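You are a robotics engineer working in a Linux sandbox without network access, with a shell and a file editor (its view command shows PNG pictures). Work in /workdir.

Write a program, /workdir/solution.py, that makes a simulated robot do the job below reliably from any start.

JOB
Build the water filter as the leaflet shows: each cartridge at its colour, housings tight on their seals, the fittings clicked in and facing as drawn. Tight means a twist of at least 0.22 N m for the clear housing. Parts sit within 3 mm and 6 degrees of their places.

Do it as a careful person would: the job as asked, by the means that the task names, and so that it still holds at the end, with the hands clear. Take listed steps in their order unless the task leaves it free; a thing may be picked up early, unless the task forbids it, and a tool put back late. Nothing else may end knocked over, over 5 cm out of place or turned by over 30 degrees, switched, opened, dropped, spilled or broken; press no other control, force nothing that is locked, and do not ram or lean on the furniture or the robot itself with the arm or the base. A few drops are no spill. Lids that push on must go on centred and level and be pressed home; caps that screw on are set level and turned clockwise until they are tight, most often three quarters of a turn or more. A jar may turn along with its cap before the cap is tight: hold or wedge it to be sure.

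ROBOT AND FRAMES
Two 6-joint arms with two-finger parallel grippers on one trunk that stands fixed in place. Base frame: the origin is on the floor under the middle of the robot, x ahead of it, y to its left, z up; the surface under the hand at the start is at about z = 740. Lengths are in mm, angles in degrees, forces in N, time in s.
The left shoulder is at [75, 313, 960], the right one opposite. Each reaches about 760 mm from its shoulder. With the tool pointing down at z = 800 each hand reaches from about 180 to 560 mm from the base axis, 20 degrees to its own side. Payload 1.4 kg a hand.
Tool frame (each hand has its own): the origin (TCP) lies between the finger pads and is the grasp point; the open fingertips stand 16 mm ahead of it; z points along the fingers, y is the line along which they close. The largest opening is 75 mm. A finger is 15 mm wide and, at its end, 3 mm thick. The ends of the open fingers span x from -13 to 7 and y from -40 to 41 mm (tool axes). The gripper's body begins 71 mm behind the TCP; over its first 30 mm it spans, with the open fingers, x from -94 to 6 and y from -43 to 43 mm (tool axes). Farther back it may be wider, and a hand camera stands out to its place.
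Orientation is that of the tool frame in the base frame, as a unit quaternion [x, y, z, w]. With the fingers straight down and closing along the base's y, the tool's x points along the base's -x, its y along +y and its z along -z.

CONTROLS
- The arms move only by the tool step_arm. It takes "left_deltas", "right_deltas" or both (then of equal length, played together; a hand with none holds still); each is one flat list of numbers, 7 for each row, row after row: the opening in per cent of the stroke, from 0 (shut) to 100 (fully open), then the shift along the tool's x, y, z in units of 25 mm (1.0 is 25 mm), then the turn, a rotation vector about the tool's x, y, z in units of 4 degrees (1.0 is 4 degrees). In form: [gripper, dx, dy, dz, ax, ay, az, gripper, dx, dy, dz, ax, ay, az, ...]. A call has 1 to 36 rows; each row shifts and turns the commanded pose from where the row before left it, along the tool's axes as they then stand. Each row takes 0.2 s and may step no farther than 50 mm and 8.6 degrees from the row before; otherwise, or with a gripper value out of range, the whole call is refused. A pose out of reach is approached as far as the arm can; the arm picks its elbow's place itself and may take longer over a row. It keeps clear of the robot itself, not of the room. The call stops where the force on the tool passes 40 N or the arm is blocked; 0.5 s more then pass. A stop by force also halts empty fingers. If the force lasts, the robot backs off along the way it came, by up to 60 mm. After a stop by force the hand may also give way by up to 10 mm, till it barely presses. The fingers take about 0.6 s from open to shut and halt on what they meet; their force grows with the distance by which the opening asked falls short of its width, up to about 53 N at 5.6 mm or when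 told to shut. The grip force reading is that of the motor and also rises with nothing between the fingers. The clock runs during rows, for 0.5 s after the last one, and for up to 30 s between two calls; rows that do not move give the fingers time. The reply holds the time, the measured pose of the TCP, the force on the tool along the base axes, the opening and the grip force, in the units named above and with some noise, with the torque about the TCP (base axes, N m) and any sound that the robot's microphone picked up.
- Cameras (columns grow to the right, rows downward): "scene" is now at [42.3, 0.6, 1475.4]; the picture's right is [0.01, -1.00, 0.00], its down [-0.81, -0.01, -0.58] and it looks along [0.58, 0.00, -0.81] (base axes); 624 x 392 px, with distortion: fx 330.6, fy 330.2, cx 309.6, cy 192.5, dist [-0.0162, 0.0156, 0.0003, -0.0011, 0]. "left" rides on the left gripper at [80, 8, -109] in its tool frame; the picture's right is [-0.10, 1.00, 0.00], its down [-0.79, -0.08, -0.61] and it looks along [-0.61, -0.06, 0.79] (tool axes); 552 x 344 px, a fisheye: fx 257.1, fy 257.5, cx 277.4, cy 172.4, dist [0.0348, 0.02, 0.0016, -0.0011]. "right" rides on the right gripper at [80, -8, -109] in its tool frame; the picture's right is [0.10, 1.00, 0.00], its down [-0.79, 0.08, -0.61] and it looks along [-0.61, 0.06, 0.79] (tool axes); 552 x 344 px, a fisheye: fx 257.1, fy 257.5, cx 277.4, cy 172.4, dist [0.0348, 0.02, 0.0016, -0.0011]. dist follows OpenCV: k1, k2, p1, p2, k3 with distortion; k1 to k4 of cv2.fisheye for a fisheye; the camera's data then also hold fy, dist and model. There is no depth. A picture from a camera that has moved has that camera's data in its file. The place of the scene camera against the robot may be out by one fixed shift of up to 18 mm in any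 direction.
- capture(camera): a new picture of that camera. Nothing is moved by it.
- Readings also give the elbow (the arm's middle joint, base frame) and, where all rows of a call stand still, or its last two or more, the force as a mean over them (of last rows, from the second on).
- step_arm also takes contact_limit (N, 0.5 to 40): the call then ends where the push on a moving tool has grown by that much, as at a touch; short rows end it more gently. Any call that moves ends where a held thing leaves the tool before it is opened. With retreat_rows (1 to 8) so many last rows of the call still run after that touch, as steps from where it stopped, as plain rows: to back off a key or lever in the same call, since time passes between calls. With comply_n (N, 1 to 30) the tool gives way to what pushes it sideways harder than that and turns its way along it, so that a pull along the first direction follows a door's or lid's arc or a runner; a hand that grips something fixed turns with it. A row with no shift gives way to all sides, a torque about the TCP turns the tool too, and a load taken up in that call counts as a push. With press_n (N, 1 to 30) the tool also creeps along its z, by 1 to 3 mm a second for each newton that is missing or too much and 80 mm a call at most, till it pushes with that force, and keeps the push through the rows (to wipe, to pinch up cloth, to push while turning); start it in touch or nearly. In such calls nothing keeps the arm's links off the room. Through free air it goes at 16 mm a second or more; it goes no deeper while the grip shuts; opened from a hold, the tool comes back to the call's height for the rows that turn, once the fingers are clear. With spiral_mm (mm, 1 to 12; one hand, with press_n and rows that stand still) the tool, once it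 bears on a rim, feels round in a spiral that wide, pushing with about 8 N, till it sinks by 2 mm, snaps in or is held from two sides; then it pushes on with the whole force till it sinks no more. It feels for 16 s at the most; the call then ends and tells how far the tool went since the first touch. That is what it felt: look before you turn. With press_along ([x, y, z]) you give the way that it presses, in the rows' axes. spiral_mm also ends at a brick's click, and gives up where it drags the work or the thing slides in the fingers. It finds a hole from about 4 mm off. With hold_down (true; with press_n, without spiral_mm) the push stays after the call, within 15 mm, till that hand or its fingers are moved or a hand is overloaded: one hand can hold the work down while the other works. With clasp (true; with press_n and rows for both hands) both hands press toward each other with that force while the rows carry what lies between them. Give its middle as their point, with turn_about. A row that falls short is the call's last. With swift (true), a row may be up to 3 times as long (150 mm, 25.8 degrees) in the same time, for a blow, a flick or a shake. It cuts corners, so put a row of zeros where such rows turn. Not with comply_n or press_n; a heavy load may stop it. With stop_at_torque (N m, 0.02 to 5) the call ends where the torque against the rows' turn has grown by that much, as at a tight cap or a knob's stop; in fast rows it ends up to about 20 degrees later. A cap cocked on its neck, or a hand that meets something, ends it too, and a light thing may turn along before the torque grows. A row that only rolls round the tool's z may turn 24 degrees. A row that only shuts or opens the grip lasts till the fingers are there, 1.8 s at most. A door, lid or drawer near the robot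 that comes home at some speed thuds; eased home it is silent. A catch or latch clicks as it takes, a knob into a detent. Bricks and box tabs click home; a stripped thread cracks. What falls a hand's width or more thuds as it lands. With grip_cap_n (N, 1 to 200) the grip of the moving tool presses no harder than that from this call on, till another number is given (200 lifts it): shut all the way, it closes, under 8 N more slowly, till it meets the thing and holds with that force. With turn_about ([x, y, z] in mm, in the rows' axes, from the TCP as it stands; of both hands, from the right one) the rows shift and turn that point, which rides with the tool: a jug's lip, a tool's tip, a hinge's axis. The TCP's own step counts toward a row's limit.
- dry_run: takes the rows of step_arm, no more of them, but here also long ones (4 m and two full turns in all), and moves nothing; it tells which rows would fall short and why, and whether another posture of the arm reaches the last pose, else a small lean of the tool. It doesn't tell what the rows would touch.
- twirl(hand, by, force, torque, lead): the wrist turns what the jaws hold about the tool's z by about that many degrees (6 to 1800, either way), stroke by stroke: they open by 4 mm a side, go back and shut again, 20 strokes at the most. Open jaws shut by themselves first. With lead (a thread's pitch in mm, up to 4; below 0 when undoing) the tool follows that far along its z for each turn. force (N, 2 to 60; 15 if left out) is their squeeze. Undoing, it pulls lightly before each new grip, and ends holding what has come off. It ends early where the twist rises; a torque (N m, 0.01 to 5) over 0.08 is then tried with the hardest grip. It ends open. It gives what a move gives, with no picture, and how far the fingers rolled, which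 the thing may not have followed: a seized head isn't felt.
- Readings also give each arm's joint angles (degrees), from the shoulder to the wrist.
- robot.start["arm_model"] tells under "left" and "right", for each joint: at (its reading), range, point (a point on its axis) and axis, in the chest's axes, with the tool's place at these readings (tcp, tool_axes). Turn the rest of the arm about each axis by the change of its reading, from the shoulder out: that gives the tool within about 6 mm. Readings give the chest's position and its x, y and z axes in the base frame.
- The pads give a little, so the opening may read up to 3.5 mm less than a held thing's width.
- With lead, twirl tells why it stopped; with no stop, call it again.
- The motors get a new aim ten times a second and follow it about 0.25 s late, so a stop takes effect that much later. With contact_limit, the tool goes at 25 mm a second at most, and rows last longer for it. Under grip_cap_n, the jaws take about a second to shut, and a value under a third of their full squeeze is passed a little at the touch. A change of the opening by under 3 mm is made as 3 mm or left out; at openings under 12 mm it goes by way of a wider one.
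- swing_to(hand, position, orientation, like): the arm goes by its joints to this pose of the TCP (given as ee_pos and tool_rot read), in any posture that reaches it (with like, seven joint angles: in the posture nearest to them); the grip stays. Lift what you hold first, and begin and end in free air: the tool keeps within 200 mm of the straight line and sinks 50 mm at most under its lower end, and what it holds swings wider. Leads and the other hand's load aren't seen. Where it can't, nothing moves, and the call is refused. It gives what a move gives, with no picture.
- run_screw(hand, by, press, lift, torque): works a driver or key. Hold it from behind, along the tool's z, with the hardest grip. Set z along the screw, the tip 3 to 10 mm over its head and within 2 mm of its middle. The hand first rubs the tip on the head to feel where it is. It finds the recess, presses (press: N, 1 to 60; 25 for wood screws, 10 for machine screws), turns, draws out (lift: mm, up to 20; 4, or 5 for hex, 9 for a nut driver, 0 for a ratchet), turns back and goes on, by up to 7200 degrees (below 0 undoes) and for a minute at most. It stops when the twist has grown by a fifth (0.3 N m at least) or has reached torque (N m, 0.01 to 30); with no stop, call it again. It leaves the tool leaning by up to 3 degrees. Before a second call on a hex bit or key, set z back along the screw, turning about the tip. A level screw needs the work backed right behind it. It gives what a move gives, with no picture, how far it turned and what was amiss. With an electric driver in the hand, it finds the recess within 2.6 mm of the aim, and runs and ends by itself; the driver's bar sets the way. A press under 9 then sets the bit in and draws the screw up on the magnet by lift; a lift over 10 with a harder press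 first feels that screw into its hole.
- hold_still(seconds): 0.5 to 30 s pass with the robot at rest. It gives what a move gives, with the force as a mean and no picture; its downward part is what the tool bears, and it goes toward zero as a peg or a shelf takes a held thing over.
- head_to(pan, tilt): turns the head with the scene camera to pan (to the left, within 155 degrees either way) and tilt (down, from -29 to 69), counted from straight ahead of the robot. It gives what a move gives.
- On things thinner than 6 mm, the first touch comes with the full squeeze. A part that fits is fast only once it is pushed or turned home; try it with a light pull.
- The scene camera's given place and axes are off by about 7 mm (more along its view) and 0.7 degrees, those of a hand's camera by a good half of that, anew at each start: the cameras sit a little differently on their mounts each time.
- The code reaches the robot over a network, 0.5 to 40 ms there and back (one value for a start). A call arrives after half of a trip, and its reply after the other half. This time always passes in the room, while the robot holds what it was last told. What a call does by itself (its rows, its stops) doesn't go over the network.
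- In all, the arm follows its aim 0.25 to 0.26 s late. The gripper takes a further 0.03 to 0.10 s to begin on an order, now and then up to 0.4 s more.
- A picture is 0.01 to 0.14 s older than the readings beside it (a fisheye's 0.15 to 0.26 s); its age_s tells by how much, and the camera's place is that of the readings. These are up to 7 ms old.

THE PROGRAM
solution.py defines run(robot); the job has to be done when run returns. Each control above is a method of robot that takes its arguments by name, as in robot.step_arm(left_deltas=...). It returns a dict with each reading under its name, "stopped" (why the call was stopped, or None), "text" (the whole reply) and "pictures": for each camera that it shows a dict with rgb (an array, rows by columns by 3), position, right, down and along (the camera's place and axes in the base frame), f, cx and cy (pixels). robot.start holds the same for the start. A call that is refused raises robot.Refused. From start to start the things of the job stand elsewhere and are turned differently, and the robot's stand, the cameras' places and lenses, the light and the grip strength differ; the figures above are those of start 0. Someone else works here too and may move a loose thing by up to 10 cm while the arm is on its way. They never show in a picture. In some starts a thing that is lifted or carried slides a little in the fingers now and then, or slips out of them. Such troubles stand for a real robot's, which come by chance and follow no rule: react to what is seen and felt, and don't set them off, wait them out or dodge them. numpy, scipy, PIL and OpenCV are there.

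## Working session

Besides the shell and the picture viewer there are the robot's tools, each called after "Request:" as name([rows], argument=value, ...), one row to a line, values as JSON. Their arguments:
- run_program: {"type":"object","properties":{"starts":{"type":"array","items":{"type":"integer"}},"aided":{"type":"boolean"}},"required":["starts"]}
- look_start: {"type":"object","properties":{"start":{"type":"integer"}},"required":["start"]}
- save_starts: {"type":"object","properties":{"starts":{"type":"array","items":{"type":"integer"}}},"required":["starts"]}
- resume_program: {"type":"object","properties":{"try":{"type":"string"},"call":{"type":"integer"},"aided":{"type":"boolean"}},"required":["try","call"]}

Start 0 reads:
clock: 0.0
left_ee_pos: [241.0, 488.9, 968.2]
left_tool_rot: [-0.003, 1.0, 0.002, -0.004]
left_wrist_force: [0.3, 0.2, -0.1]
left_wrist_torque: [-0.02, -0.02, -0.01]
left_width: 75.0
left_finger_force: 0.2
left_joint angles: [-39.8, 5.0, 0.0, 102.1, 73.1, 90.5, -39.5]
left_elbow: [93.0, 326.9, 1223.1]
right_ee_pos: [280.5, -436.6, 968.2]
right_tool_rot: [0.003, 1.0, -0.009, -0.003]
right_wrist_force: [0.5, -0.1, 0.4]
right_wrist_torque: [0.01, 0.0, -0.01]
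right_width: 75.0
right_finger_force: 0.0
right_joint angles: [-26.7, 5.6, 0.0, 101.5, 72.8, 91.1, -26.4]
right_elbow: [101.1, -321.0, 1222.7]
chest position: [0.0, -0.0, 959.7]
chest axes: [[1.0, 0.0, 0.0], [0.0, 1.0, 0.0], [0.0, 0.0, 1.0]]
head pan, tilt: [0.4, 54.2]
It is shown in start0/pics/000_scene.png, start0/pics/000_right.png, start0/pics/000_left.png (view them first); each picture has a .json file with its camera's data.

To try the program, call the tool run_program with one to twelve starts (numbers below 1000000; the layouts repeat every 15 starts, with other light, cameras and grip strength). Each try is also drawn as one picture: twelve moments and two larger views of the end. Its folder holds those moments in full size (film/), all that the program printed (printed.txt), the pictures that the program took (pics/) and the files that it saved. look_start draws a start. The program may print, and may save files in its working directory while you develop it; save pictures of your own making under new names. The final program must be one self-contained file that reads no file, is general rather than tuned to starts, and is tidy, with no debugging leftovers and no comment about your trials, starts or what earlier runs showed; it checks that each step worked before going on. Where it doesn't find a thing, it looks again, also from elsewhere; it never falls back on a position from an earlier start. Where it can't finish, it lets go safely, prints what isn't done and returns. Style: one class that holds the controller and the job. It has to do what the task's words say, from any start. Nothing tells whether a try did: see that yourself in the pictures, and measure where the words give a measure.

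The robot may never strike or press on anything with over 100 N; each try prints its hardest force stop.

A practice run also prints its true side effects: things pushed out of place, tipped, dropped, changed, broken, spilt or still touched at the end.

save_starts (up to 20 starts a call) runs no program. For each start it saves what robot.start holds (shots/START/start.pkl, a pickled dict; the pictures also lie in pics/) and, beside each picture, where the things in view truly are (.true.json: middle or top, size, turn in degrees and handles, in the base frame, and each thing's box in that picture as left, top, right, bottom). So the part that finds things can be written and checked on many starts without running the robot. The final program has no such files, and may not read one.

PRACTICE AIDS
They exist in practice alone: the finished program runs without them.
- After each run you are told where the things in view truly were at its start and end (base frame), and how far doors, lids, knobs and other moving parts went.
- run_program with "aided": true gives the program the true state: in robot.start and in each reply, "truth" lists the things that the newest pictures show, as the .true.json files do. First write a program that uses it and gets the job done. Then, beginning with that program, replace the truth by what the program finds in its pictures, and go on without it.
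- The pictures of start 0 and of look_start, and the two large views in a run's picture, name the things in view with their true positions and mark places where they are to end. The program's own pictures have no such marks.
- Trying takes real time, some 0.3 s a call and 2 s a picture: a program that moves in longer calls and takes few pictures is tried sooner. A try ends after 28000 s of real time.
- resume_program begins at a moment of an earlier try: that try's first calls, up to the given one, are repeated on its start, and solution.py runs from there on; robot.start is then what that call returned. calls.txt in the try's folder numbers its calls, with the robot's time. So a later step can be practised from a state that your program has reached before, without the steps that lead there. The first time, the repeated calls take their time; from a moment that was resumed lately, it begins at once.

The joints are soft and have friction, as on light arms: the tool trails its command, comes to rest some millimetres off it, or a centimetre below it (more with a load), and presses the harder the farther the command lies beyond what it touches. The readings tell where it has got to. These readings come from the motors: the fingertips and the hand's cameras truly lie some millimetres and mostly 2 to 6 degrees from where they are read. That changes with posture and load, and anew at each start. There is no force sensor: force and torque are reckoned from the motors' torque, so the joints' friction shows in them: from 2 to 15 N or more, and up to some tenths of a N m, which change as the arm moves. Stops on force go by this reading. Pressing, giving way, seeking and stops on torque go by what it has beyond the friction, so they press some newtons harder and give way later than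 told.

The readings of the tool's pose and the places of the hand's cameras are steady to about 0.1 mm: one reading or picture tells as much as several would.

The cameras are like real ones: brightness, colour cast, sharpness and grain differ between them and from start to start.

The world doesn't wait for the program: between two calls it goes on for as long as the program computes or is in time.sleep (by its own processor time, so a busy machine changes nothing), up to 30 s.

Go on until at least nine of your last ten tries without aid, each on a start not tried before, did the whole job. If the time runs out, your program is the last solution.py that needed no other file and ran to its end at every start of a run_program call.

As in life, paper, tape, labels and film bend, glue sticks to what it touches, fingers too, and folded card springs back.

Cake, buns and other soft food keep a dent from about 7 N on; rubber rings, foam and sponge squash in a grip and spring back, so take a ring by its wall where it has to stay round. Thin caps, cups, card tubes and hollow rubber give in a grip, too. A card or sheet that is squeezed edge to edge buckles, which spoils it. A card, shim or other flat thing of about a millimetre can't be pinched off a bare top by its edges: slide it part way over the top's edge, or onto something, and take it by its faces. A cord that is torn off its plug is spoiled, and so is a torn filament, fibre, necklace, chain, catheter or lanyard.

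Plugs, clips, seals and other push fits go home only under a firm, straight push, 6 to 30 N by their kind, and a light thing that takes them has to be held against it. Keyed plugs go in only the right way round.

```bash
cd /workdir; ls -laR . | head -50; cat start0/pics/*.json; nproc; free -g; python3 -c "import cv2, scipy, numpy; print(cv2.__version__, scipy.__version__, numpy.__version__)"; pip list 2>/dev/null
```

```text
.:
total 16
drwxr-xr-x  4 agent agent 4096 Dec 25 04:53 .
drwxr-xr-x 22 root  root  4096 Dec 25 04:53 ..
drwxr-xr-x  2 agent agent 4096 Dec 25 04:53 pics
drwxr-xr-x  3 agent agent 4096 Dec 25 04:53 start0

./pics:
total 8
drwxr-xr-x 2 agent agent 4096 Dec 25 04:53 .
drwxr-xr-x 4 agent agent 4096 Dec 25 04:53 ..

./start0:
total 12
drwxr-xr-x 3 agent agent 4096 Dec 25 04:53 .
drwxr-xr-x 4 agent agent 4096 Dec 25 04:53 ..
drwxr-xr-x 2 agent agent 4096 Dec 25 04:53 pics

./start0/pics:
total 968
drwxr-xr-x 2 agent agent   4096 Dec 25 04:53 .
drwxr-xr-x 3 agent agent   4096 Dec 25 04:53 ..
-rw-r--r-- 1 agent agent    271 Jan  1  1970 000_left.json
-rw-r--r-- 1 agent agent 288200 Jan  1  1970 000_left.png
-rw-r--r-- 1 agent agent    271 Jan  1  1970 000_right.json
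-rw-r--r-- 1 agent agent 296862 Jan  1  1970 000_right.png
-rw-r--r-- 1 agent agent    266 Jan  1  1970 000_scene.json
-rw-r--r-- 1 agent agent 379373 Jan  1  1970 000_scene.png
{"position": [161.4, 496.4, 1079.0], "right": [0.0914, 0.9958, 0.0034], "down": [0.7931, -0.0748, 0.6044], "along": [0.6021, -0.0526, -0.7967], "f": 257.1, "cx": 277.4, "cy": 172.4, "fy": 257.5, "dist": [0.0348, 0.02, 0.0016, -0.0011], "model": "fisheye", "age_s": 0.174}{"position": [201.7, -442.8, 1077.8], "right": [-0.0933, 0.9955, -0.0168], "down": [0.7924, 0.0845, 0.6041], "along": [0.6029, 0.0431, -0.7967], "f": 257.1, "cx": 277.4, "cy": 172.4, "fy": 257.5, "dist": [0.0348, 0.02, 0.0016, -0.0011], "model": "fisheye", "age_s": 0.21}{"position": [42.3, 0.6, 1475.4], "right": [0.0066, -1.0, 0.0], "down": [-0.811, -0.0053, -0.585], "along": [0.585, 0.0039, -0.8111], "f": 330.6, "cx": 309.6, "cy": 192.5, "fy": 330.2, "dist": [-0.0162, 0.0156, 0.0003, -0.0011, 0], "model": "radial", "age_s": 0.115}2
               total        used        free      shared  buff/cache   available
Mem:               3           0           3           0           0           3
Swap:              0           0           0
4.12.0 1.16.1 2.3.5
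```

View /workdir/start0/pics/000_scene.png

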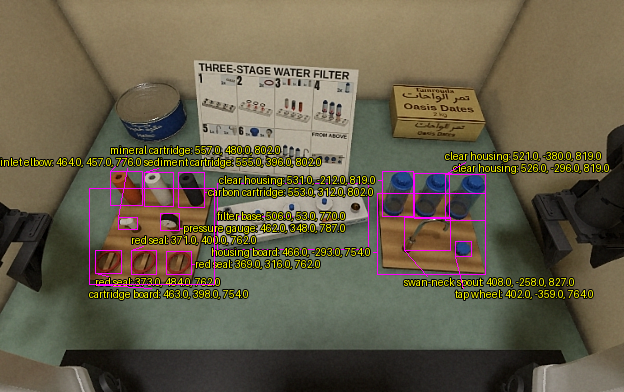

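View /workdir/start0/pics/000_right.png

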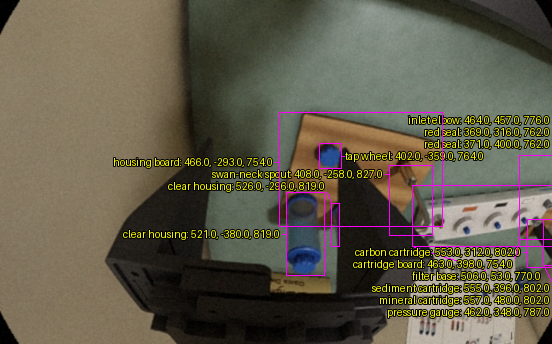

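View /workdir/start0/pics/000_left.png

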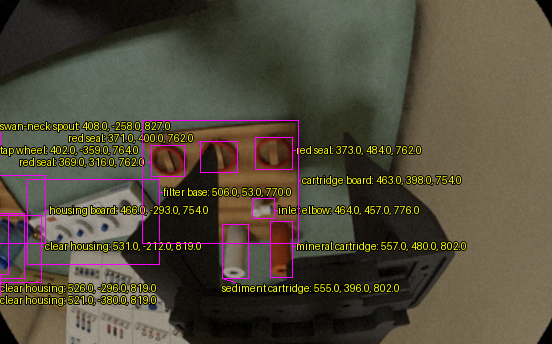

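Request:
save_starts(starts=[0,1,2,3,4,5,6,7,8,9,10,11,12,13,14])

```text
shots/0: start.pkl, pics/000_scene.true.json, pics/000_right.true.json, pics/000_left.true.json
shots/1: start.pkl, pics/000_scene.true.json, pics/000_right.true.json, pics/000_left.true.json
shots/2: start.pkl, pics/000_scene.true.json, pics/000_right.true.json, pics/000_left.true.json
shots/3: start.pkl, pics/000_scene.true.json, pics/000_right.true.json, pics/000_left.true.json
shots/4: start.pkl, pics/000_scene.true.json, pics/000_right.true.json, pics/000_left.true.json
shots/5: start.pkl, pics/000_scene.true.json, pics/000_right.true.json, pics/000_left.true.json
shots/6: start.pkl, pics/000_scene.true.json, pics/000_right.true.json, pics/000_left.true.json
shots/7: start.pkl, pics/000_scene.true.json, pics/000_right.true.json, pics/000_left.true.json
shots/8: start.pkl, pics/000_scene.true.json, pics/000_right.true.json, pics/000_left.true.json
shots/9: start.pkl, pics/000_scene.true.json, pics/000_right.true.json, pics/000_left.true.json
shots/10: start.pkl, pics/000_scene.true.json, pics/000_right.true.json, pics/000_left.true.json
shots/11: start.pkl, pics/000_scene.true.json, pics/000_right.true.json, pics/000_left.true.json
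shots/12: start.pkl, pics/000_scene.true.json, pics/000_right.true.json, pics/000_left.true.json
shots/13: start.pkl, pics/000_scene.true.json, pics/000_right.true.json, pics/000_left.true.json
shots/14: start.pkl, pics/000_scene.true.json, pics/000_right.true.json, pics/000_left.true.json
```

```bash
cd /workdir; ls shots/0 shots/0/pics; cat shots/0/pics/000_scene.true.json; echo; python3 -c "
import pickle
d=pickle.load(open('shots/0/start.pkl','rb'))
for k,v in d.items():
    if k=='pictures':
        for c,p in v.items():
            print(c,{a:(b if a!='rgb' else b.shape) for a,b in p.items()})
    else: print(k,':',v)
"
```

```text
shots/0:
pics
start.pkl

shots/0/pics:
000_left.json
000_left.png
000_left.true.json
000_right.json
000_right.png
000_right.true.json
000_scene.json
000_scene.png
000_scene.true.json
{"time_s": 0.0, "things": [{"name": "filter base", "centre": [506.0, 53.0, 770.0], "size": [380.0, 110.0, 60.0], "yaw": -78.0, "tilt": 0, "foot_top_z": [740.0, 800.0], "box": [217, 183, 368, 249]}, {"name": "red seal", "centre": [373.0, 484.0, 762.0], "size": [56.0, 56.0, 4.0], "yaw": -91.0, "tilt": 0, "foot_top_z": [760.0, 764.0], "box": [95, 250, 121, 273]}, {"name": "sediment cartridge", "centre": [555.0, 396.0, 802.0], "size": [38.0, 36.0, 100.0], "yaw": -91.0, "tilt": 0, "foot_top_z": [752.0, 852.0], "box": [144, 172, 173, 206]}, {"name": "red seal", "centre": [371.0, 400.0, 762.0], "size": [56.0, 56.0, 4.0], "yaw": -91.0, "tilt": 0, "foot_top_z": [760.0, 764.0], "box": [131, 250, 156, 274]}, {"name": "carbon cartridge", "centre": [553.0, 312.0, 802.0], "size": [38.0, 36.0, 100.0], "yaw": -91.0, "tilt": 0, "foot_top_z": [752.0, 852.0], "box": [178, 172, 204, 207]}, {"name": "red seal", "centre": [369.0, 316.0, 762.0], "size": [56.0, 56.0, 4.0], "yaw":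 -91.0, "tilt": 0, "foot_top_z": [760.0, 764.0], "box": [166, 251, 191, 274]}, {"name": "mineral cartridge", "centre": [557.0, 480.0, 802.0], "size": [38.0, 36.0, 100.0], "yaw": -91.0, "tilt": 0, "foot_top_z": [752.0, 852.0], "box": [110, 171, 142, 205]}, {"name": "clear housing", "centre": [531.0, -212.0, 819.0], "size": [55.0, 55.0, 134.0], "yaw": -94.0, "tilt": 0, "foot_top_z": [752.0, 886.0], "box": [382, 171, 413, 216]}, {"name": "clear housing", "centre": [526.0, -296.0, 819.0], "size": [55.0, 55.0, 134.0], "yaw": -94.0, "tilt": 0, "foot_top_z": [752.0, 886.0], "box": [414, 173, 449, 218]}, {"name": "clear housing", "centre": [521.0, -380.0, 819.0], "size": [55.0, 55.0, 134.0], "yaw": -94.0, "tilt": 0, "foot_top_z": [752.0, 886.0], "box": [445, 174, 485, 220]}, {"name": "inlet elbow", "centre": [464.0, 457.0, 776.0], "size": [35.0, 18.0, 44.0], "yaw": -91.0, "tilt": 0, "foot_top_z": [754.0, 798.0], "box": [118, 217, 137, 229]}, {"name": "pressure gauge", "centre": [462.0, 348.0, 787.0], "size": [40.0, 18.0, 66.0], "yaw": -91.0, "tilt": 0, "foot_top_z": [754.0, 820.0], "box": [160, 213, 179, 230]}, {"name": "swan-neck spout", "centre": [408.0, -258.0, 827.0], "size": [71.0, 19.0, 148.0], "yaw": -94.0, "tilt": 3, "foot_top_z": [752.0, 902.0], "box": [404, 217, 450, 250]}, {"name": "tap wheel", "centre": [402.0, -359.0, 764.0], "size": [34.0, 34.0, 25.0], "yaw": -94.0, "tilt": 0, "foot_top_z": [752.0, 777.0], "box": [455, 241, 471, 256]}, {"name": "housing board", "centre": [466.0, -293.0, 754.0], "size": [240.0, 220.0, 28.0], "yaw": -94.0, "tilt": 0, "foot_top_z": [740.0, 768.0], "box": [377, 193, 485, 274]}, {"name": "cartridge board", "centre": [463.0, 398.0, 754.0], "size": [240.0, 270.0, 28.0], "yaw": -91.0, "tilt": 0, "foot_top_z": [740.0, 768.0], "box": [89, 188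, 214, 284]}]}
stopped : None
text : clock: 0.0
left_ee_pos: [241.0, 488.9, 968.2]
left_tool_rot: [-0.003, 1.0, 0.002, -0.004]
left_wrist_force: [0.3, 0.2, -0.1]
left_wrist_torque: [-0.02, -0.02, -0.01]
left_width: 75.0
left_finger_force: 0.2
left_joint angles: [-39.8, 5.0, 0.0, 102.1, 73.1, 90.5, -39.5]
left_elbow: [93.0, 326.9, 1223.1]
right_ee_pos: [280.5, -436.6, 968.2]
right_tool_rot: [0.003, 1.0, -0.009, -0.003]
right_wrist_force: [0.5, -0.1, 0.4]
right_wrist_torque: [0.01, 0.0, -0.01]
right_width: 75.0
right_finger_force: 0.0
right_joint angles: [-26.7, 5.6, 0.0, 101.5, 72.8, 91.1, -26.4]
right_elbow: [101.1, -321.0, 1222.7]
chest position: [0.0, -0.0, 959.7]
chest axes: [[1.0, 0.0, 0.0], [0.0, 1.0, 0.0], [0.0, 0.0, 1.0]]
head pan, tilt: [0.4, 54.2]
clock : 0.0
left_ee_pos : [241.0, 488.9, 968.2]
left_tool_rot : [-0.003, 1.0, 0.002, -0.004]
left_wrist_force : [0.3, 0.2, -0.1]
left_wrist_torque : [-0.02, -0.02, -0.01]
left_width : 75.0
left_finger_force : 0.2
left_joint angles : [-39.8, 5.0, 0.0, 102.1, 73.1, 90.5, -39.5]
left_elbow : [93.0, 326.9, 1223.1]
right_ee_pos : [280.5, -436.6, 968.2]
right_tool_rot : [0.003, 1.0, -0.009, -0.003]
right_wrist_force : [0.5, -0.1, 0.4]
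right_wrist_torque : [0.01, 0.0, -0.01]
right_width : 75.0
right_finger_force : 0.0
right_joint angles : [-26.7, 5.6, 0.0, 101.5, 72.8, 91.1, -26.4]
right_elbow : [101.1, -321.0, 1222.7]
chest position : [0.0, -0.0, 959.7]
chest axes : [[1.0, 0.0, 0.0], [0.0, 1.0, 0.0], [0.0, 0.0, 1.0]]
head pan, tilt : [0.4, 54.2]
scene {'position': array([4.2300e+01, 6.0000e-01, 1.4754e+03]), 'right': array([ 0.0066, -1.    ,  0.    ]), 'down': array([-0.811 , -0.0053, -0.585 ]), 'along': array([ 0.585 ,  0.0039, -0.8111]), 'f': 330.6, 'cx': 309.6, 'cy': 192.5, 'fy': 330.2, 'dist': array([-0.0162,  0.0156,  0.0003, -0.0011,  0.    ]), 'model': 'radial', 'age_s': 0.115, 'rgb': (392, 624, 3)}
right {'position': array([ 201.7, -442.8, 1077.8]), 'right': array([-0.0933,  0.9955, -0.0168]), 'down': array([0.7924, 0.0845, 0.6041]), 'along': array([ 0.6029,  0.0431, -0.7967]), 'f': 257.1, 'cx': 277.4, 'cy': 172.4, 'fy': 257.5, 'dist': array([ 0.0348,  0.02  ,  0.0016, -0.0011]), 'model': 'fisheye', 'age_s': 0.21, 'rgb': (344, 552, 3)}
left {'position': array([ 161.4,  496.4, 1079. ]), 'right': array([0.0914, 0.9958, 0.0034]), 'down': array([ 0.7931, -0.0748,  0.6044]), 'along': array([ 0.6021, -0.0526, -0.7967]), 'f': 257.1, 'cx': 277.4, 'cy': 172.4, 'fy': 257.5, 'dist': array([ 0.0348,  0.02  ,  0.0016, -0.0011]), 'model': 'fisheye', 'age_s': 0.174, 'rgb': (344, 552, 3)}
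arm_model : {'left': {'at': [-39.77, 4.98, 0.0, 102.13, 73.11, 90.48, -39.47], 'range': [[-148.0, 173.0], [-88.0, 118.0], [0.0, 0.0], [2.0, 175.0], [-88.0, 88.0], [2.0, 178.0], [-118.0, 118.0]], 'point': [[60.0, 300.0, -40.9], [75.4, 312.8, 0.0], [75.4, 312.8, 0.0], [93.0, 327.4, 263.0], [286.5, 488.5, 248.2], [316.7, 513.6, 174.1], [286.0, 488.5, 138.9]], 'axis': [[0.0, 0.0, -1.0], [-0.6398, 0.7686, 0.0], [0.0, 0.0, 0.0], [-0.6398, 0.7686, 0.0], [-0.6398, 0.7686, 0.0], [0.7686, 0.6397, -0.0039], [0.0084, -0.004, 1.0]], 'slides': [False, False, False, False, False, False, False], 'tcp': [240.9, 488.8, 8.3], 'tool_axes': [[-1.0, -0.0053, 0.0084], [-0.0053, 1.0, 0.004], [-0.0084, 0.004, -1.0]]}, 'right': {'at': [-26.73, 5.6, 0.0, 101.49, 72.84, 91.11, -26.44], 'range': [[-148.0, 173.0], [-88.0, 118.0], [0.0, 0.0], [2.0, 175.0], [-88.0, 88.0], [2.0, 178.0], [-118.0, 118.0]], 'point': [[60.0, -300.0, -40.9], [77.9, -309.0, 0.0], [77.9, -309.0, 0.0], [100.9, -320.6, 262.7], [325.8, -433.8, 248.1], [361.1, -451.6, 174.1], [325.6, -434.5, 138.8]], 'axis': [[0.0, 0.0, 1.0], [0.4497, 0.8932, 0.0], [0.0, 0.0, 0.0], [0.4497, 0.8932, 0.0], [0.4497, 0.8932, 0.0], [-0.8932, 0.4497, -0.0012], [-0.0076, -0.0178, -0.9998]], 'slides': [False, False, False, False, False, False, False], 'tcp': [280.6, -436.6, 8.2], 'tool_axes': [[-1.0, 0.005, 0.0075], [0.0049, 0.9998, -0.0179], [-0.0076, -0.0178, -0.9998]]}}
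```

```bash
cd /workdir; mkdir -p tmp; python3 -c "
import json
for s in range(15):
    d=json.load(open(f'shots/{s}/pics/000_scene.true.json'))
    print('---',s)
    for t in d['things']:
        print('  ',t['name'],t['centre'],t['size'],t['yaw'],t['tilt'],{k:v for k,v in t.items() if k not in ('name','centre','size','yaw','tilt','foot_top_z','box')})
"
python3 -c "
from PIL import Image
ims=[Image.open(f'/workdir/shots/{s}/pics/000_scene.png') for s in range(15)]
for k in range(0,15,6):
    W=Image.new('RGB',(624*2,392*3))
    for i,im in enumerate(ims[k:k+6]): W.paste(im,((i%2)*624,(i//2)*392))
    W.save(f'/workdir/tmp/m{k}.png')
im=ims[0].crop((180,50,380,260)).resize((1200,1260),Image.LANCZOS); im.save('/workdir/tmp/leaf0.png')
"
```

```text
--- 0
   filter base [506.0, 53.0, 770.0] [380.0, 110.0, 60.0] -78.0 0 {}
   red seal [373.0, 484.0, 762.0] [56.0, 56.0, 4.0] -91.0 0 {}
   sediment cartridge [555.0, 396.0, 802.0] [38.0, 36.0, 100.0] -91.0 0 {}
   red seal [371.0, 400.0, 762.0] [56.0, 56.0, 4.0] -91.0 0 {}
   carbon cartridge [553.0, 312.0, 802.0] [38.0, 36.0, 100.0] -91.0 0 {}
   red seal [369.0, 316.0, 762.0] [56.0, 56.0, 4.0] -91.0 0 {}
   mineral cartridge [557.0, 480.0, 802.0] [38.0, 36.0, 100.0] -91.0 0 {}
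   clear housing [531.0, -212.0, 819.0] [55.0, 55.0, 134.0] -94.0 0 {}
   clear housing [526.0, -296.0, 819.0] [55.0, 55.0, 134.0] -94.0 0 {}
   clear housing [521.0, -380.0, 819.0] [55.0, 55.0, 134.0] -94.0 0 {}
   inlet elbow [464.0, 457.0, 776.0] [35.0, 18.0, 44.0] -91.0 0 {}
   pressure gauge [462.0, 348.0, 787.0] [40.0, 18.0, 66.0] -91.0 0 {}
   swan-neck spout [408.0, -258.0, 827.0] [71.0, 19.0, 148.0] -94.0 3 {}
   tap wheel [402.0, -359.0, 764.0] [34.0, 34.0, 25.0] -94.0 0 {}
   housing board [466.0, -293.0, 754.0] [240.0, 220.0, 28.0] -94.0 0 {}
   cartridge board [463.0, 398.0, 754.0] [240.0, 270.0, 28.0] -91.0 0 {}
--- 1
   filter base [501.0, 21.0, 770.0] [380.0, 110.0, 60.0] -88.0 0 {}
   red seal [378.0, 435.0, 762.0] [56.0, 56.0, 4.0] -89.0 0 {}
   sediment cartridge [564.0, 355.0, 802.0] [38.0, 36.0, 100.0] -89.0 0 {}
   red seal [380.0, 351.0, 762.0] [56.0, 56.0, 4.0] -89.0 0 {}
   carbon cartridge [566.0, 271.0, 802.0] [38.0, 36.0, 100.0] -89.0 0 {}
   red seal [382.0, 267.0, 762.0] [56.0, 56.0, 4.0] -89.0 0 {}
   mineral cartridge [562.0, 439.0, 802.0] [38.0, 36.0, 100.0] -89.0 0 {}
   clear housing [516.0, -258.0, 819.0] [55.0, 55.0, 134.0] -83.0 0 {}
   clear housing [526.0, -341.0, 819.0] [55.0, 55.0, 134.0] -83.0 0 {}
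   clear housing [536.0, -425.0, 819.0] [55.0, 55.0, 134.0] -83.0 0 {}
   inlet elbow [471.0, 411.0, 776.0] [35.0, 18.0, 44.0] -89.0 0 {}
   pressure gauge [473.0, 303.0, 787.0] [40.0, 18.0, 66.0] -89.0 0 {}
   swan-neck spout [403.0, -325.0, 827.0] [71.0, 19.0, 148.0] -83.0 3 {}
   tap wheel [416.0, -426.0, 764.0] [34.0, 34.0, 25.0] -83.0 0 {}
   cartridge board [472.0, 353.0, 754.0] [240.0, 270.0, 28.0] -89.0 0 {}
   housing board [466.0, -349.0, 754.0] [240.0, 220.0, 28.0] -83.0 0 {}
--- 2
   filter base [511.0, 18.0, 770.0] [380.0, 110.0, 60.0] -106.0 0 {}
   red seal [373.0, 439.0, 762.0] [56.0, 56.0, 4.0] -90.0 0 {}
   sediment cartridge [557.0, 355.0, 802.0] [38.0, 36.0, 100.0] -90.0 0 {}
   red seal [373.0, 355.0, 762.0] [56.0, 56.0, 4.0] -90.0 0 {}
   carbon cartridge [557.0, 271.0, 802.0] [38.0, 36.0, 100.0] -90.0 0 {}
   red seal [373.0, 271.0, 762.0] [56.0, 56.0, 4.0] -90.0 0 {}
   mineral cartridge [557.0, 439.0, 802.0] [38.0, 36.0, 100.0] -90.0 0 {}
   clear housing [510.0, -244.0, 819.0] [55.0, 55.0, 134.0] -90.0 0 {}
   clear housing [510.0, -328.0, 819.0] [55.0, 55.0, 134.0] -90.0 0 {}
   clear housing [511.0, -412.0, 819.0] [55.0, 55.0, 134.0] -90.0 0 {}
   inlet elbow [465.0, 413.0, 776.0] [35.0, 18.0, 44.0] -90.0 0 {}
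   pressure gauge [465.0, 305.0, 787.0] [40.0, 18.0, 66.0] -90.0 0 {}
   swan-neck spout [390.0, -298.0, 827.0] [71.0, 19.0, 148.0] -90.0 3 {}
   tap wheel [391.0, -399.0, 764.0] [34.0, 34.0, 25.0] -90.0 0 {}
   housing board [450.0, -329.0, 754.0] [240.0, 220.0, 28.0] -90.0 0 {}
   cartridge board [465.0, 355.0, 754.0] [240.0, 270.0, 28.0] -90.0 0 {}
--- 3
   filter base [476.0, 0.0, 770.0] [380.0, 110.0, 60.0] -95.0 0 {}
   red seal [352.0, 439.0, 762.0] [56.0, 56.0, 4.0] -93.0 0 {}
   sediment cartridge [532.0, 346.0, 802.0] [38.0, 36.0, 100.0] -93.0 0 {}
   red seal [348.0, 355.0, 762.0] [56.0, 56.0, 4.0] -93.0 0 {}
   carbon cartridge [528.0, 262.0, 802.0] [38.0, 36.0, 100.0] -93.0 0 {}
   red seal [344.0, 271.0, 762.0] [56.0, 56.0, 4.0] -93.0 0 {}
   mineral cartridge [536.0, 430.0, 802.0] [38.0, 36.0, 100.0] -93.0 0 {}
   clear housing [514.0, -261.0, 819.0] [55.0, 55.0, 134.0] -94.0 0 {}
   clear housing [509.0, -344.0, 819.0] [55.0, 55.0, 134.0] -94.0 0 {}
   clear housing [504.0, -428.0, 819.0] [55.0, 55.0, 134.0] -94.0 0 {}
   inlet elbow [443.0, 409.0, 776.0] [35.0, 18.0, 44.0] -93.0 0 {}
   pressure gauge [438.0, 300.0, 787.0] [40.0, 18.0, 66.0] -93.0 0 {}
   swan-neck spout [391.0, -306.0, 827.0] [71.0, 19.0, 148.0] -94.0 3 {}
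   tap wheel [385.0, -407.0, 764.0] [34.0, 34.0, 25.0] -94.0 0 {}
   housing board [449.0, -341.0, 754.0] [240.0, 220.0, 28.0] -94.0 0 {}
   cartridge board [440.0, 350.0, 754.0] [240.0, 270.0, 28.0] -93.0 0 {}
--- 4
   filter base [534.0, 9.0, 770.0] [380.0, 110.0, 60.0] -96.0 0 {}
   red seal [377.0, 437.0, 762.0] [56.0, 56.0, 4.0] -94.0 0 {}
   sediment cartridge [555.0, 342.0, 802.0] [38.0, 36.0, 100.0] -94.0 0 {}
   red seal [371.0, 354.0, 762.0] [56.0, 56.0, 4.0] -94.0 0 {}
   carbon cartridge [549.0, 258.0, 802.0] [38.0, 36.0, 100.0] -94.0 0 {}
   red seal [366.0, 270.0, 762.0] [56.0, 56.0, 4.0] -94.0 0 {}
   mineral cartridge [560.0, 425.0, 802.0] [38.0, 36.0, 100.0] -94.0 0 {}
   clear housing [529.0, -271.0, 819.0] [55.0, 55.0, 134.0] -88.0 0 {}
   clear housing [532.0, -355.0, 819.0] [55.0, 55.0, 134.0] -88.0 0 {}
   clear housing [535.0, -439.0, 819.0] [55.0, 55.0, 134.0] -88.0 0 {}
   inlet elbow [467.0, 406.0, 776.0] [35.0, 18.0, 44.0] -94.0 0 {}
   pressure gauge [460.0, 298.0, 787.0] [40.0, 18.0, 66.0] -94.0 0 {}
   swan-neck spout [411.0, -328.0, 827.0] [71.0, 19.0, 148.0] -88.0 3 {}
   tap wheel [415.0, -429.0, 764.0] [34.0, 34.0, 25.0] -88.0 0 {}
   housing board [472.0, -357.0, 754.0] [240.0, 220.0, 28.0] -88.0 0 {}
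   cartridge board [463.0, 348.0, 754.0] [240.0, 270.0, 28.0] -94.0 0 {}
--- 5
   filter base [526.0, 1.0, 770.0] [380.0, 110.0, 60.0] -88.0 0 {}
   red seal [365.0, 425.0, 762.0] [56.0, 56.0, 4.0] -93.0 0 {}
   sediment cartridge [544.0, 332.0, 802.0] [38.0, 36.0, 100.0] -93.0 0 {}
   red seal [361.0, 341.0, 762.0] [56.0, 56.0, 4.0] -93.0 0 {}
   carbon cartridge [541.0, 248.0, 802.0] [38.0, 36.0, 100.0] -93.0 0 {}
   red seal [357.0, 257.0, 762.0] [56.0, 56.0, 4.0] -93.0 0 {}
   mineral cartridge [548.0, 416.0, 802.0] [38.0, 36.0, 100.0] -93.0 0 {}
   clear housing [530.0, -250.0, 819.0] [55.0, 55.0, 134.0] -92.0 0 {}
   clear housing [527.0, -334.0, 819.0] [55.0, 55.0, 134.0] -92.0 0 {}
   clear housing [524.0, -418.0, 819.0] [55.0, 55.0, 134.0] -92.0 0 {}
   inlet elbow [455.0, 395.0, 776.0] [35.0, 18.0, 44.0] -93.0 0 {}
   pressure gauge [450.0, 287.0, 787.0] [40.0, 18.0, 66.0] -93.0 0 {}
   swan-neck spout [408.0, -298.0, 827.0] [71.0, 19.0, 148.0] -92.0 3 {}
   tap wheel [405.0, -399.0, 764.0] [34.0, 34.0, 25.0] -92.0 0 {}
   cartridge board [453.0, 337.0, 754.0] [240.0, 270.0, 28.0] -93.0 0 {}
   housing board [467.0, -332.0, 754.0] [240.0, 220.0, 28.0] -92.0 0 {}
--- 6
   filter base [513.0, 3.0, 770.0] [380.0, 110.0, 60.0] -88.0 0 {}
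   red seal [336.0, 416.0, 762.0] [56.0, 56.0, 4.0] -89.0 0 {}
   sediment cartridge [520.0, 334.0, 802.0] [38.0, 36.0, 100.0] -89.0 0 {}
   red seal [336.0, 332.0, 762.0] [56.0, 56.0, 4.0] -89.0 0 {}
   carbon cartridge [521.0, 250.0, 802.0] [38.0, 36.0, 100.0] -89.0 0 {}
   red seal [337.0, 248.0, 762.0] [56.0, 56.0, 4.0] -89.0 0 {}
   mineral cartridge [520.0, 418.0, 802.0] [38.0, 36.0, 100.0] -89.0 0 {}
   clear housing [518.0, -253.0, 819.0] [55.0, 55.0, 134.0] -92.0 0 {}
   clear housing [515.0, -337.0, 819.0] [55.0, 55.0, 134.0] -92.0 0 {}
   clear housing [512.0, -421.0, 819.0] [55.0, 55.0, 134.0] -92.0 0 {}
   inlet elbow [428.0, 392.0, 776.0] [35.0, 18.0, 44.0] -89.0 0 {}
   pressure gauge [429.0, 283.0, 787.0] [40.0, 18.0, 66.0] -89.0 0 {}
   swan-neck spout [396.0, -301.0, 827.0] [71.0, 19.0, 148.0] -92.0 3 {}
   tap wheel [393.0, -402.0, 764.0] [34.0, 34.0, 25.0] -92.0 0 {}
   cartridge board [428.0, 333.0, 754.0] [240.0, 270.0, 28.0] -89.0 0 {}
   housing board [455.0, -335.0, 754.0] [240.0, 220.0, 28.0] -92.0 0 {}
--- 7
   filter base [513.0, 5.0, 770.0] [380.0, 110.0, 60.0] -84.0 0 {}
   red seal [355.0, 423.0, 762.0] [56.0, 56.0, 4.0] -87.0 0 {}
   sediment cartridge [543.0, 349.0, 802.0] [38.0, 36.0, 100.0] -87.0 0 {}
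   red seal [360.0, 340.0, 762.0] [56.0, 56.0, 4.0] -87.0 0 {}
   carbon cartridge [548.0, 265.0, 802.0] [38.0, 36.0, 100.0] -87.0 0 {}
   red seal [364.0, 256.0, 762.0] [56.0, 56.0, 4.0] -87.0 0 {}
   mineral cartridge [539.0, 433.0, 802.0] [38.0, 36.0, 100.0] -87.0 0 {}
   clear housing [535.0, -257.0, 819.0] [55.0, 55.0, 134.0] -92.0 0 {}
   clear housing [532.0, -341.0, 819.0] [55.0, 55.0, 134.0] -92.0 0 {}
   clear housing [529.0, -425.0, 819.0] [55.0, 55.0, 134.0] -92.0 0 {}
   inlet elbow [448.0, 403.0, 776.0] [35.0, 18.0, 44.0] -87.0 0 {}
   pressure gauge [454.0, 294.0, 787.0] [40.0, 18.0, 66.0] -87.0 0 {}
   swan-neck spout [413.0, -306.0, 827.0] [71.0, 19.0, 148.0] -92.0 3 {}
   tap wheel [409.0, -407.0, 764.0] [34.0, 34.0, 25.0] -92.0 0 {}
   housing board [472.0, -339.0, 754.0] [240.0, 220.0, 28.0] -92.0 0 {}
   cartridge board [451.0, 344.0, 754.0] [240.0, 270.0, 28.0] -87.0 0 {}
--- 8
   filter base [477.0, 24.0, 770.0] [380.0, 110.0, 60.0] -94.0 0 {}
   red seal [373.0, 439.0, 762.0] [56.0, 56.0, 4.0] -90.0 0 {}
   sediment cartridge [557.0, 355.0, 802.0] [38.0, 36.0, 100.0] -90.0 0 {}
   red seal [373.0, 355.0, 762.0] [56.0, 56.0, 4.0] -90.0 0 {}
   carbon cartridge [557.0, 271.0, 802.0] [38.0, 36.0, 100.0] -90.0 0 {}
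   red seal [373.0, 271.0, 762.0] [56.0, 56.0, 4.0] -90.0 0 {}
   mineral cartridge [557.0, 439.0, 802.0] [38.0, 36.0, 100.0] -90.0 0 {}
   clear housing [507.0, -241.0, 819.0] [55.0, 55.0, 134.0] -94.0 0 {}
   clear housing [502.0, -325.0, 819.0] [55.0, 55.0, 134.0] -94.0 0 {}
   clear housing [496.0, -409.0, 819.0] [55.0, 55.0, 134.0] -94.0 0 {}
   inlet elbow [465.0, 413.0, 776.0] [35.0, 18.0, 44.0] -90.0 0 {}
   pressure gauge [465.0, 305.0, 787.0] [40.0, 18.0, 66.0] -90.0 0 {}
   swan-neck spout [384.0, -286.0, 827.0] [71.0, 19.0, 148.0] -94.0 3 {}
   tap wheel [377.0, -387.0, 764.0] [34.0, 34.0, 25.0] -94.0 0 {}
   housing board [442.0, -321.0, 754.0] [240.0, 220.0, 28.0] -94.0 0 {}
   cartridge board [465.0, 355.0, 754.0] [240.0, 270.0, 28.0] -90.0 0 {}
--- 9
   filter base [491.0, 8.0, 770.0] [380.0, 110.0, 60.0] -87.0 0 {}
   red seal [344.0, 433.0, 762.0] [56.0, 56.0, 4.0] -90.0 0 {}
   sediment cartridge [527.0, 348.0, 802.0] [38.0, 36.0, 100.0] -90.0 0 {}
   red seal [343.0, 349.0, 762.0] [56.0, 56.0, 4.0] -90.0 0 {}
   carbon cartridge [527.0, 264.0, 802.0] [38.0, 36.0, 100.0] -90.0 0 {}
   red seal [343.0, 265.0, 762.0] [56.0, 56.0, 4.0] -90.0 0 {}
   mineral cartridge [528.0, 432.0, 802.0] [38.0, 36.0, 100.0] -90.0 0 {}
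   clear housing [521.0, -272.0, 819.0] [55.0, 55.0, 134.0] -97.0 0 {}
   clear housing [512.0, -356.0, 819.0] [55.0, 55.0, 134.0] -97.0 0 {}
   clear housing [502.0, -439.0, 819.0] [55.0, 55.0, 134.0] -97.0 0 {}
   inlet elbow [436.0, 407.0, 776.0] [35.0, 18.0, 44.0] -90.0 0 {}
   pressure gauge [435.0, 298.0, 787.0] [40.0, 18.0, 66.0] -90.0 0 {}
   swan-neck spout [396.0, -311.0, 827.0] [71.0, 19.0, 148.0] -97.0 3 {}
   tap wheel [385.0, -411.0, 764.0] [34.0, 34.0, 25.0] -97.0 0 {}
   cartridge board [435.0, 348.0, 754.0] [240.0, 270.0, 28.0] -90.0 0 {}
   housing board [452.0, -349.0, 754.0] [240.0, 220.0, 28.0] -97.0 0 {}
--- 10
   filter base [486.0, 23.0, 770.0] [380.0, 110.0, 60.0] -96.0 0 {}
   red seal [373.0, 439.0, 762.0] [56.0, 56.0, 4.0] -90.0 0 {}
   sediment cartridge [557.0, 355.0, 802.0] [38.0, 36.0, 100.0] -90.0 0 {}
   red seal [373.0, 355.0, 762.0] [56.0, 56.0, 4.0] -90.0 0 {}
   carbon cartridge [557.0, 271.0, 802.0] [38.0, 36.0, 100.0] -90.0 0 {}
   red seal [373.0, 271.0, 762.0] [56.0, 56.0, 4.0] -90.0 0 {}
   mineral cartridge [557.0, 439.0, 802.0] [38.0, 36.0, 100.0] -90.0 0 {}
   clear housing [517.0, -248.0, 819.0] [55.0, 55.0, 134.0] -96.0 0 {}
   clear housing [509.0, -331.0, 819.0] [55.0, 55.0, 134.0] -96.0 0 {}
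   clear housing [500.0, -415.0, 819.0] [55.0, 55.0, 134.0] -96.0 0 {}
   inlet elbow [465.0, 413.0, 776.0] [35.0, 18.0, 44.0] -90.0 0 {}
   pressure gauge [465.0, 305.0, 787.0] [40.0, 18.0, 66.0] -90.0 0 {}
   swan-neck spout [392.0, -289.0, 827.0] [71.0, 19.0, 148.0] -96.0 3 {}
   tap wheel [382.0, -389.0, 764.0] [34.0, 34.0, 25.0] -96.0 0 {}
   housing board [449.0, -325.0, 754.0] [240.0, 220.0, 28.0] -96.0 0 {}
   cartridge board [465.0, 355.0, 754.0] [240.0, 270.0, 28.0] -90.0 0 {}
--- 11
   filter base [506.0, -2.0, 770.0] [380.0, 110.0, 60.0] -85.0 0 {}
   red seal [347.0, 444.0, 762.0] [56.0, 56.0, 4.0] -95.0 0 {}
   sediment cartridge [523.0, 345.0, 802.0] [38.0, 36.0, 100.0] -95.0 0 {}
   red seal [340.0, 360.0, 762.0] [56.0, 56.0, 4.0] -95.0 0 {}
   carbon cartridge [516.0, 261.0, 802.0] [38.0, 36.0, 100.0] -95.0 0 {}
   red seal [333.0, 277.0, 762.0] [56.0, 56.0, 4.0] -95.0 0 {}
   mineral cartridge [530.0, 429.0, 802.0] [38.0, 36.0, 100.0] -95.0 0 {}
   clear housing [506.0, -259.0, 819.0] [55.0, 55.0, 134.0] -85.0 0 {}
   clear housing [513.0, -342.0, 819.0] [55.0, 55.0, 134.0] -85.0 0 {}
   clear housing [520.0, -426.0, 819.0] [55.0, 55.0, 134.0] -85.0 0 {}
   inlet elbow [436.0, 411.0, 776.0] [35.0, 18.0, 44.0] -95.0 0 {}
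   pressure gauge [427.0, 303.0, 787.0] [40.0, 18.0, 66.0] -95.0 0 {}
   swan-neck spout [391.0, -321.0, 827.0] [71.0, 19.0, 148.0] -85.0 3 {}
   tap wheel [399.0, -422.0, 764.0] [34.0, 34.0, 25.0] -85.0 0 {}
   cartridge board [431.0, 353.0, 754.0] [240.0, 270.0, 28.0] -95.0 0 {}
   housing board [453.0, -347.0, 754.0] [240.0, 220.0, 28.0] -85.0 0 {}
--- 12
   filter base [502.0, 4.0, 770.0] [380.0, 110.0, 60.0] -87.0 0 {}
   red seal [368.0, 432.0, 762.0] [56.0, 56.0, 4.0] -89.0 0 {}
   sediment cartridge [554.0, 351.0, 802.0] [38.0, 36.0, 100.0] -89.0 0 {}
   red seal [370.0, 348.0, 762.0] [56.0, 56.0, 4.0] -89.0 0 {}
   carbon cartridge [555.0, 267.0, 802.0] [38.0, 36.0, 100.0] -89.0 0 {}
   red seal [371.0, 264.0, 762.0] [56.0, 56.0, 4.0] -89.0 0 {}
   mineral cartridge [552.0, 435.0, 802.0] [38.0, 36.0, 100.0] -89.0 0 {}
   clear housing [515.0, -263.0, 819.0] [55.0, 55.0, 134.0] -91.0 0 {}
   clear housing [514.0, -347.0, 819.0] [55.0, 55.0, 134.0] -91.0 0 {}
   clear housing [513.0, -431.0, 819.0] [55.0, 55.0, 134.0] -91.0 0 {}
   inlet elbow [461.0, 408.0, 776.0] [35.0, 18.0, 44.0] -89.0 0 {}
   pressure gauge [462.0, 300.0, 787.0] [40.0, 18.0, 66.0] -89.0 0 {}
   swan-neck spout [394.0, -314.0, 827.0] [71.0, 19.0, 148.0] -91.0 3 {}
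   tap wheel [393.0, -415.0, 764.0] [34.0, 34.0, 25.0] -91.0 0 {}
   cartridge board [462.0, 350.0, 754.0] [240.0, 270.0, 28.0] -89.0 0 {}
   housing board [454.0, -346.0, 754.0] [240.0, 220.0, 28.0] -91.0 0 {}
--- 13
   filter base [492.0, 52.0, 770.0] [380.0, 110.0, 60.0] -86.0 0 {}
   red seal [345.0, 480.0, 762.0] [56.0, 56.0, 4.0] -84.0 0 {}
   sediment cartridge [537.0, 414.0, 802.0] [38.0, 36.0, 100.0] -84.0 0 {}
   red seal [354.0, 396.0, 762.0] [56.0, 56.0, 4.0] -84.0 0 {}
   carbon cartridge [545.0, 331.0, 802.0] [38.0, 36.0, 100.0] -84.0 0 {}
   red seal [362.0, 313.0, 762.0] [56.0, 56.0, 4.0] -84.0 0 {}
   mineral cartridge [528.0, 498.0, 802.0] [38.0, 36.0, 100.0] -84.0 0 {}
   clear housing [532.0, -215.0, 819.0] [55.0, 55.0, 134.0] -89.0 0 {}
   clear housing [532.0, -299.0, 819.0] [55.0, 55.0, 134.0] -89.0 0 {}
   clear housing [533.0, -383.0, 819.0] [55.0, 55.0, 134.0] -89.0 0 {}
   inlet elbow [439.0, 464.0, 776.0] [35.0, 18.0, 44.0] -84.0 0 {}
   pressure gauge [450.0, 356.0, 787.0] [40.0, 18.0, 66.0] -84.0 0 {}
   swan-neck spout [412.0, -269.0, 827.0] [71.0, 19.0, 148.0] -90.0 3 {}
   tap wheel [413.0, -370.0, 764.0] [34.0, 34.0, 25.0] -89.0 0 {}
   cartridge board [445.0, 405.0, 754.0] [240.0, 270.0, 28.0] -84.0 0 {}
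   housing board [472.0, -299.0, 754.0] [240.0, 220.0, 28.0] -89.0 0 {}
--- 14
   filter base [519.0, 27.0, 770.0] [380.0, 110.0, 60.0] -91.0 0 {}
   red seal [373.0, 439.0, 762.0] [56.0, 56.0, 4.0] -90.0 0 {}
   sediment cartridge [557.0, 355.0, 802.0] [38.0, 36.0, 100.0] -90.0 0 {}
   red seal [373.0, 355.0, 762.0] [56.0, 56.0, 4.0] -90.0 0 {}
   carbon cartridge [557.0, 271.0, 802.0] [38.0, 36.0, 100.0] -90.0 0 {}
   red seal [373.0, 271.0, 762.0] [56.0, 56.0, 4.0] -90.0 0 {}
   mineral cartridge [557.0, 439.0, 802.0] [38.0, 36.0, 100.0] -90.0 0 {}
   clear housing [520.0, -266.0, 819.0] [55.0, 55.0, 134.0] -91.0 0 {}
   clear housing [519.0, -350.0, 819.0] [55.0, 55.0, 134.0] -91.0 0 {}
   clear housing [518.0, -434.0, 819.0] [55.0, 55.0, 134.0] -91.0 0 {}
   inlet elbow [465.0, 413.0, 776.0] [35.0, 18.0, 44.0] -90.0 0 {}
   pressure gauge [465.0, 305.0, 787.0] [40.0, 18.0, 66.0] -90.0 0 {}
   swan-neck spout [399.0, -318.0, 827.0] [71.0, 19.0, 148.0] -91.0 3 {}
   tap wheel [398.0, -419.0, 764.0] [34.0, 34.0, 25.0] -91.0 0 {}
   cartridge board [465.0, 355.0, 754.0] [240.0, 270.0, 28.0] -90.0 0 {}
   housing board [459.0, -349.0, 754.0] [240.0, 220.0, 28.0] -91.0 0 {}
```

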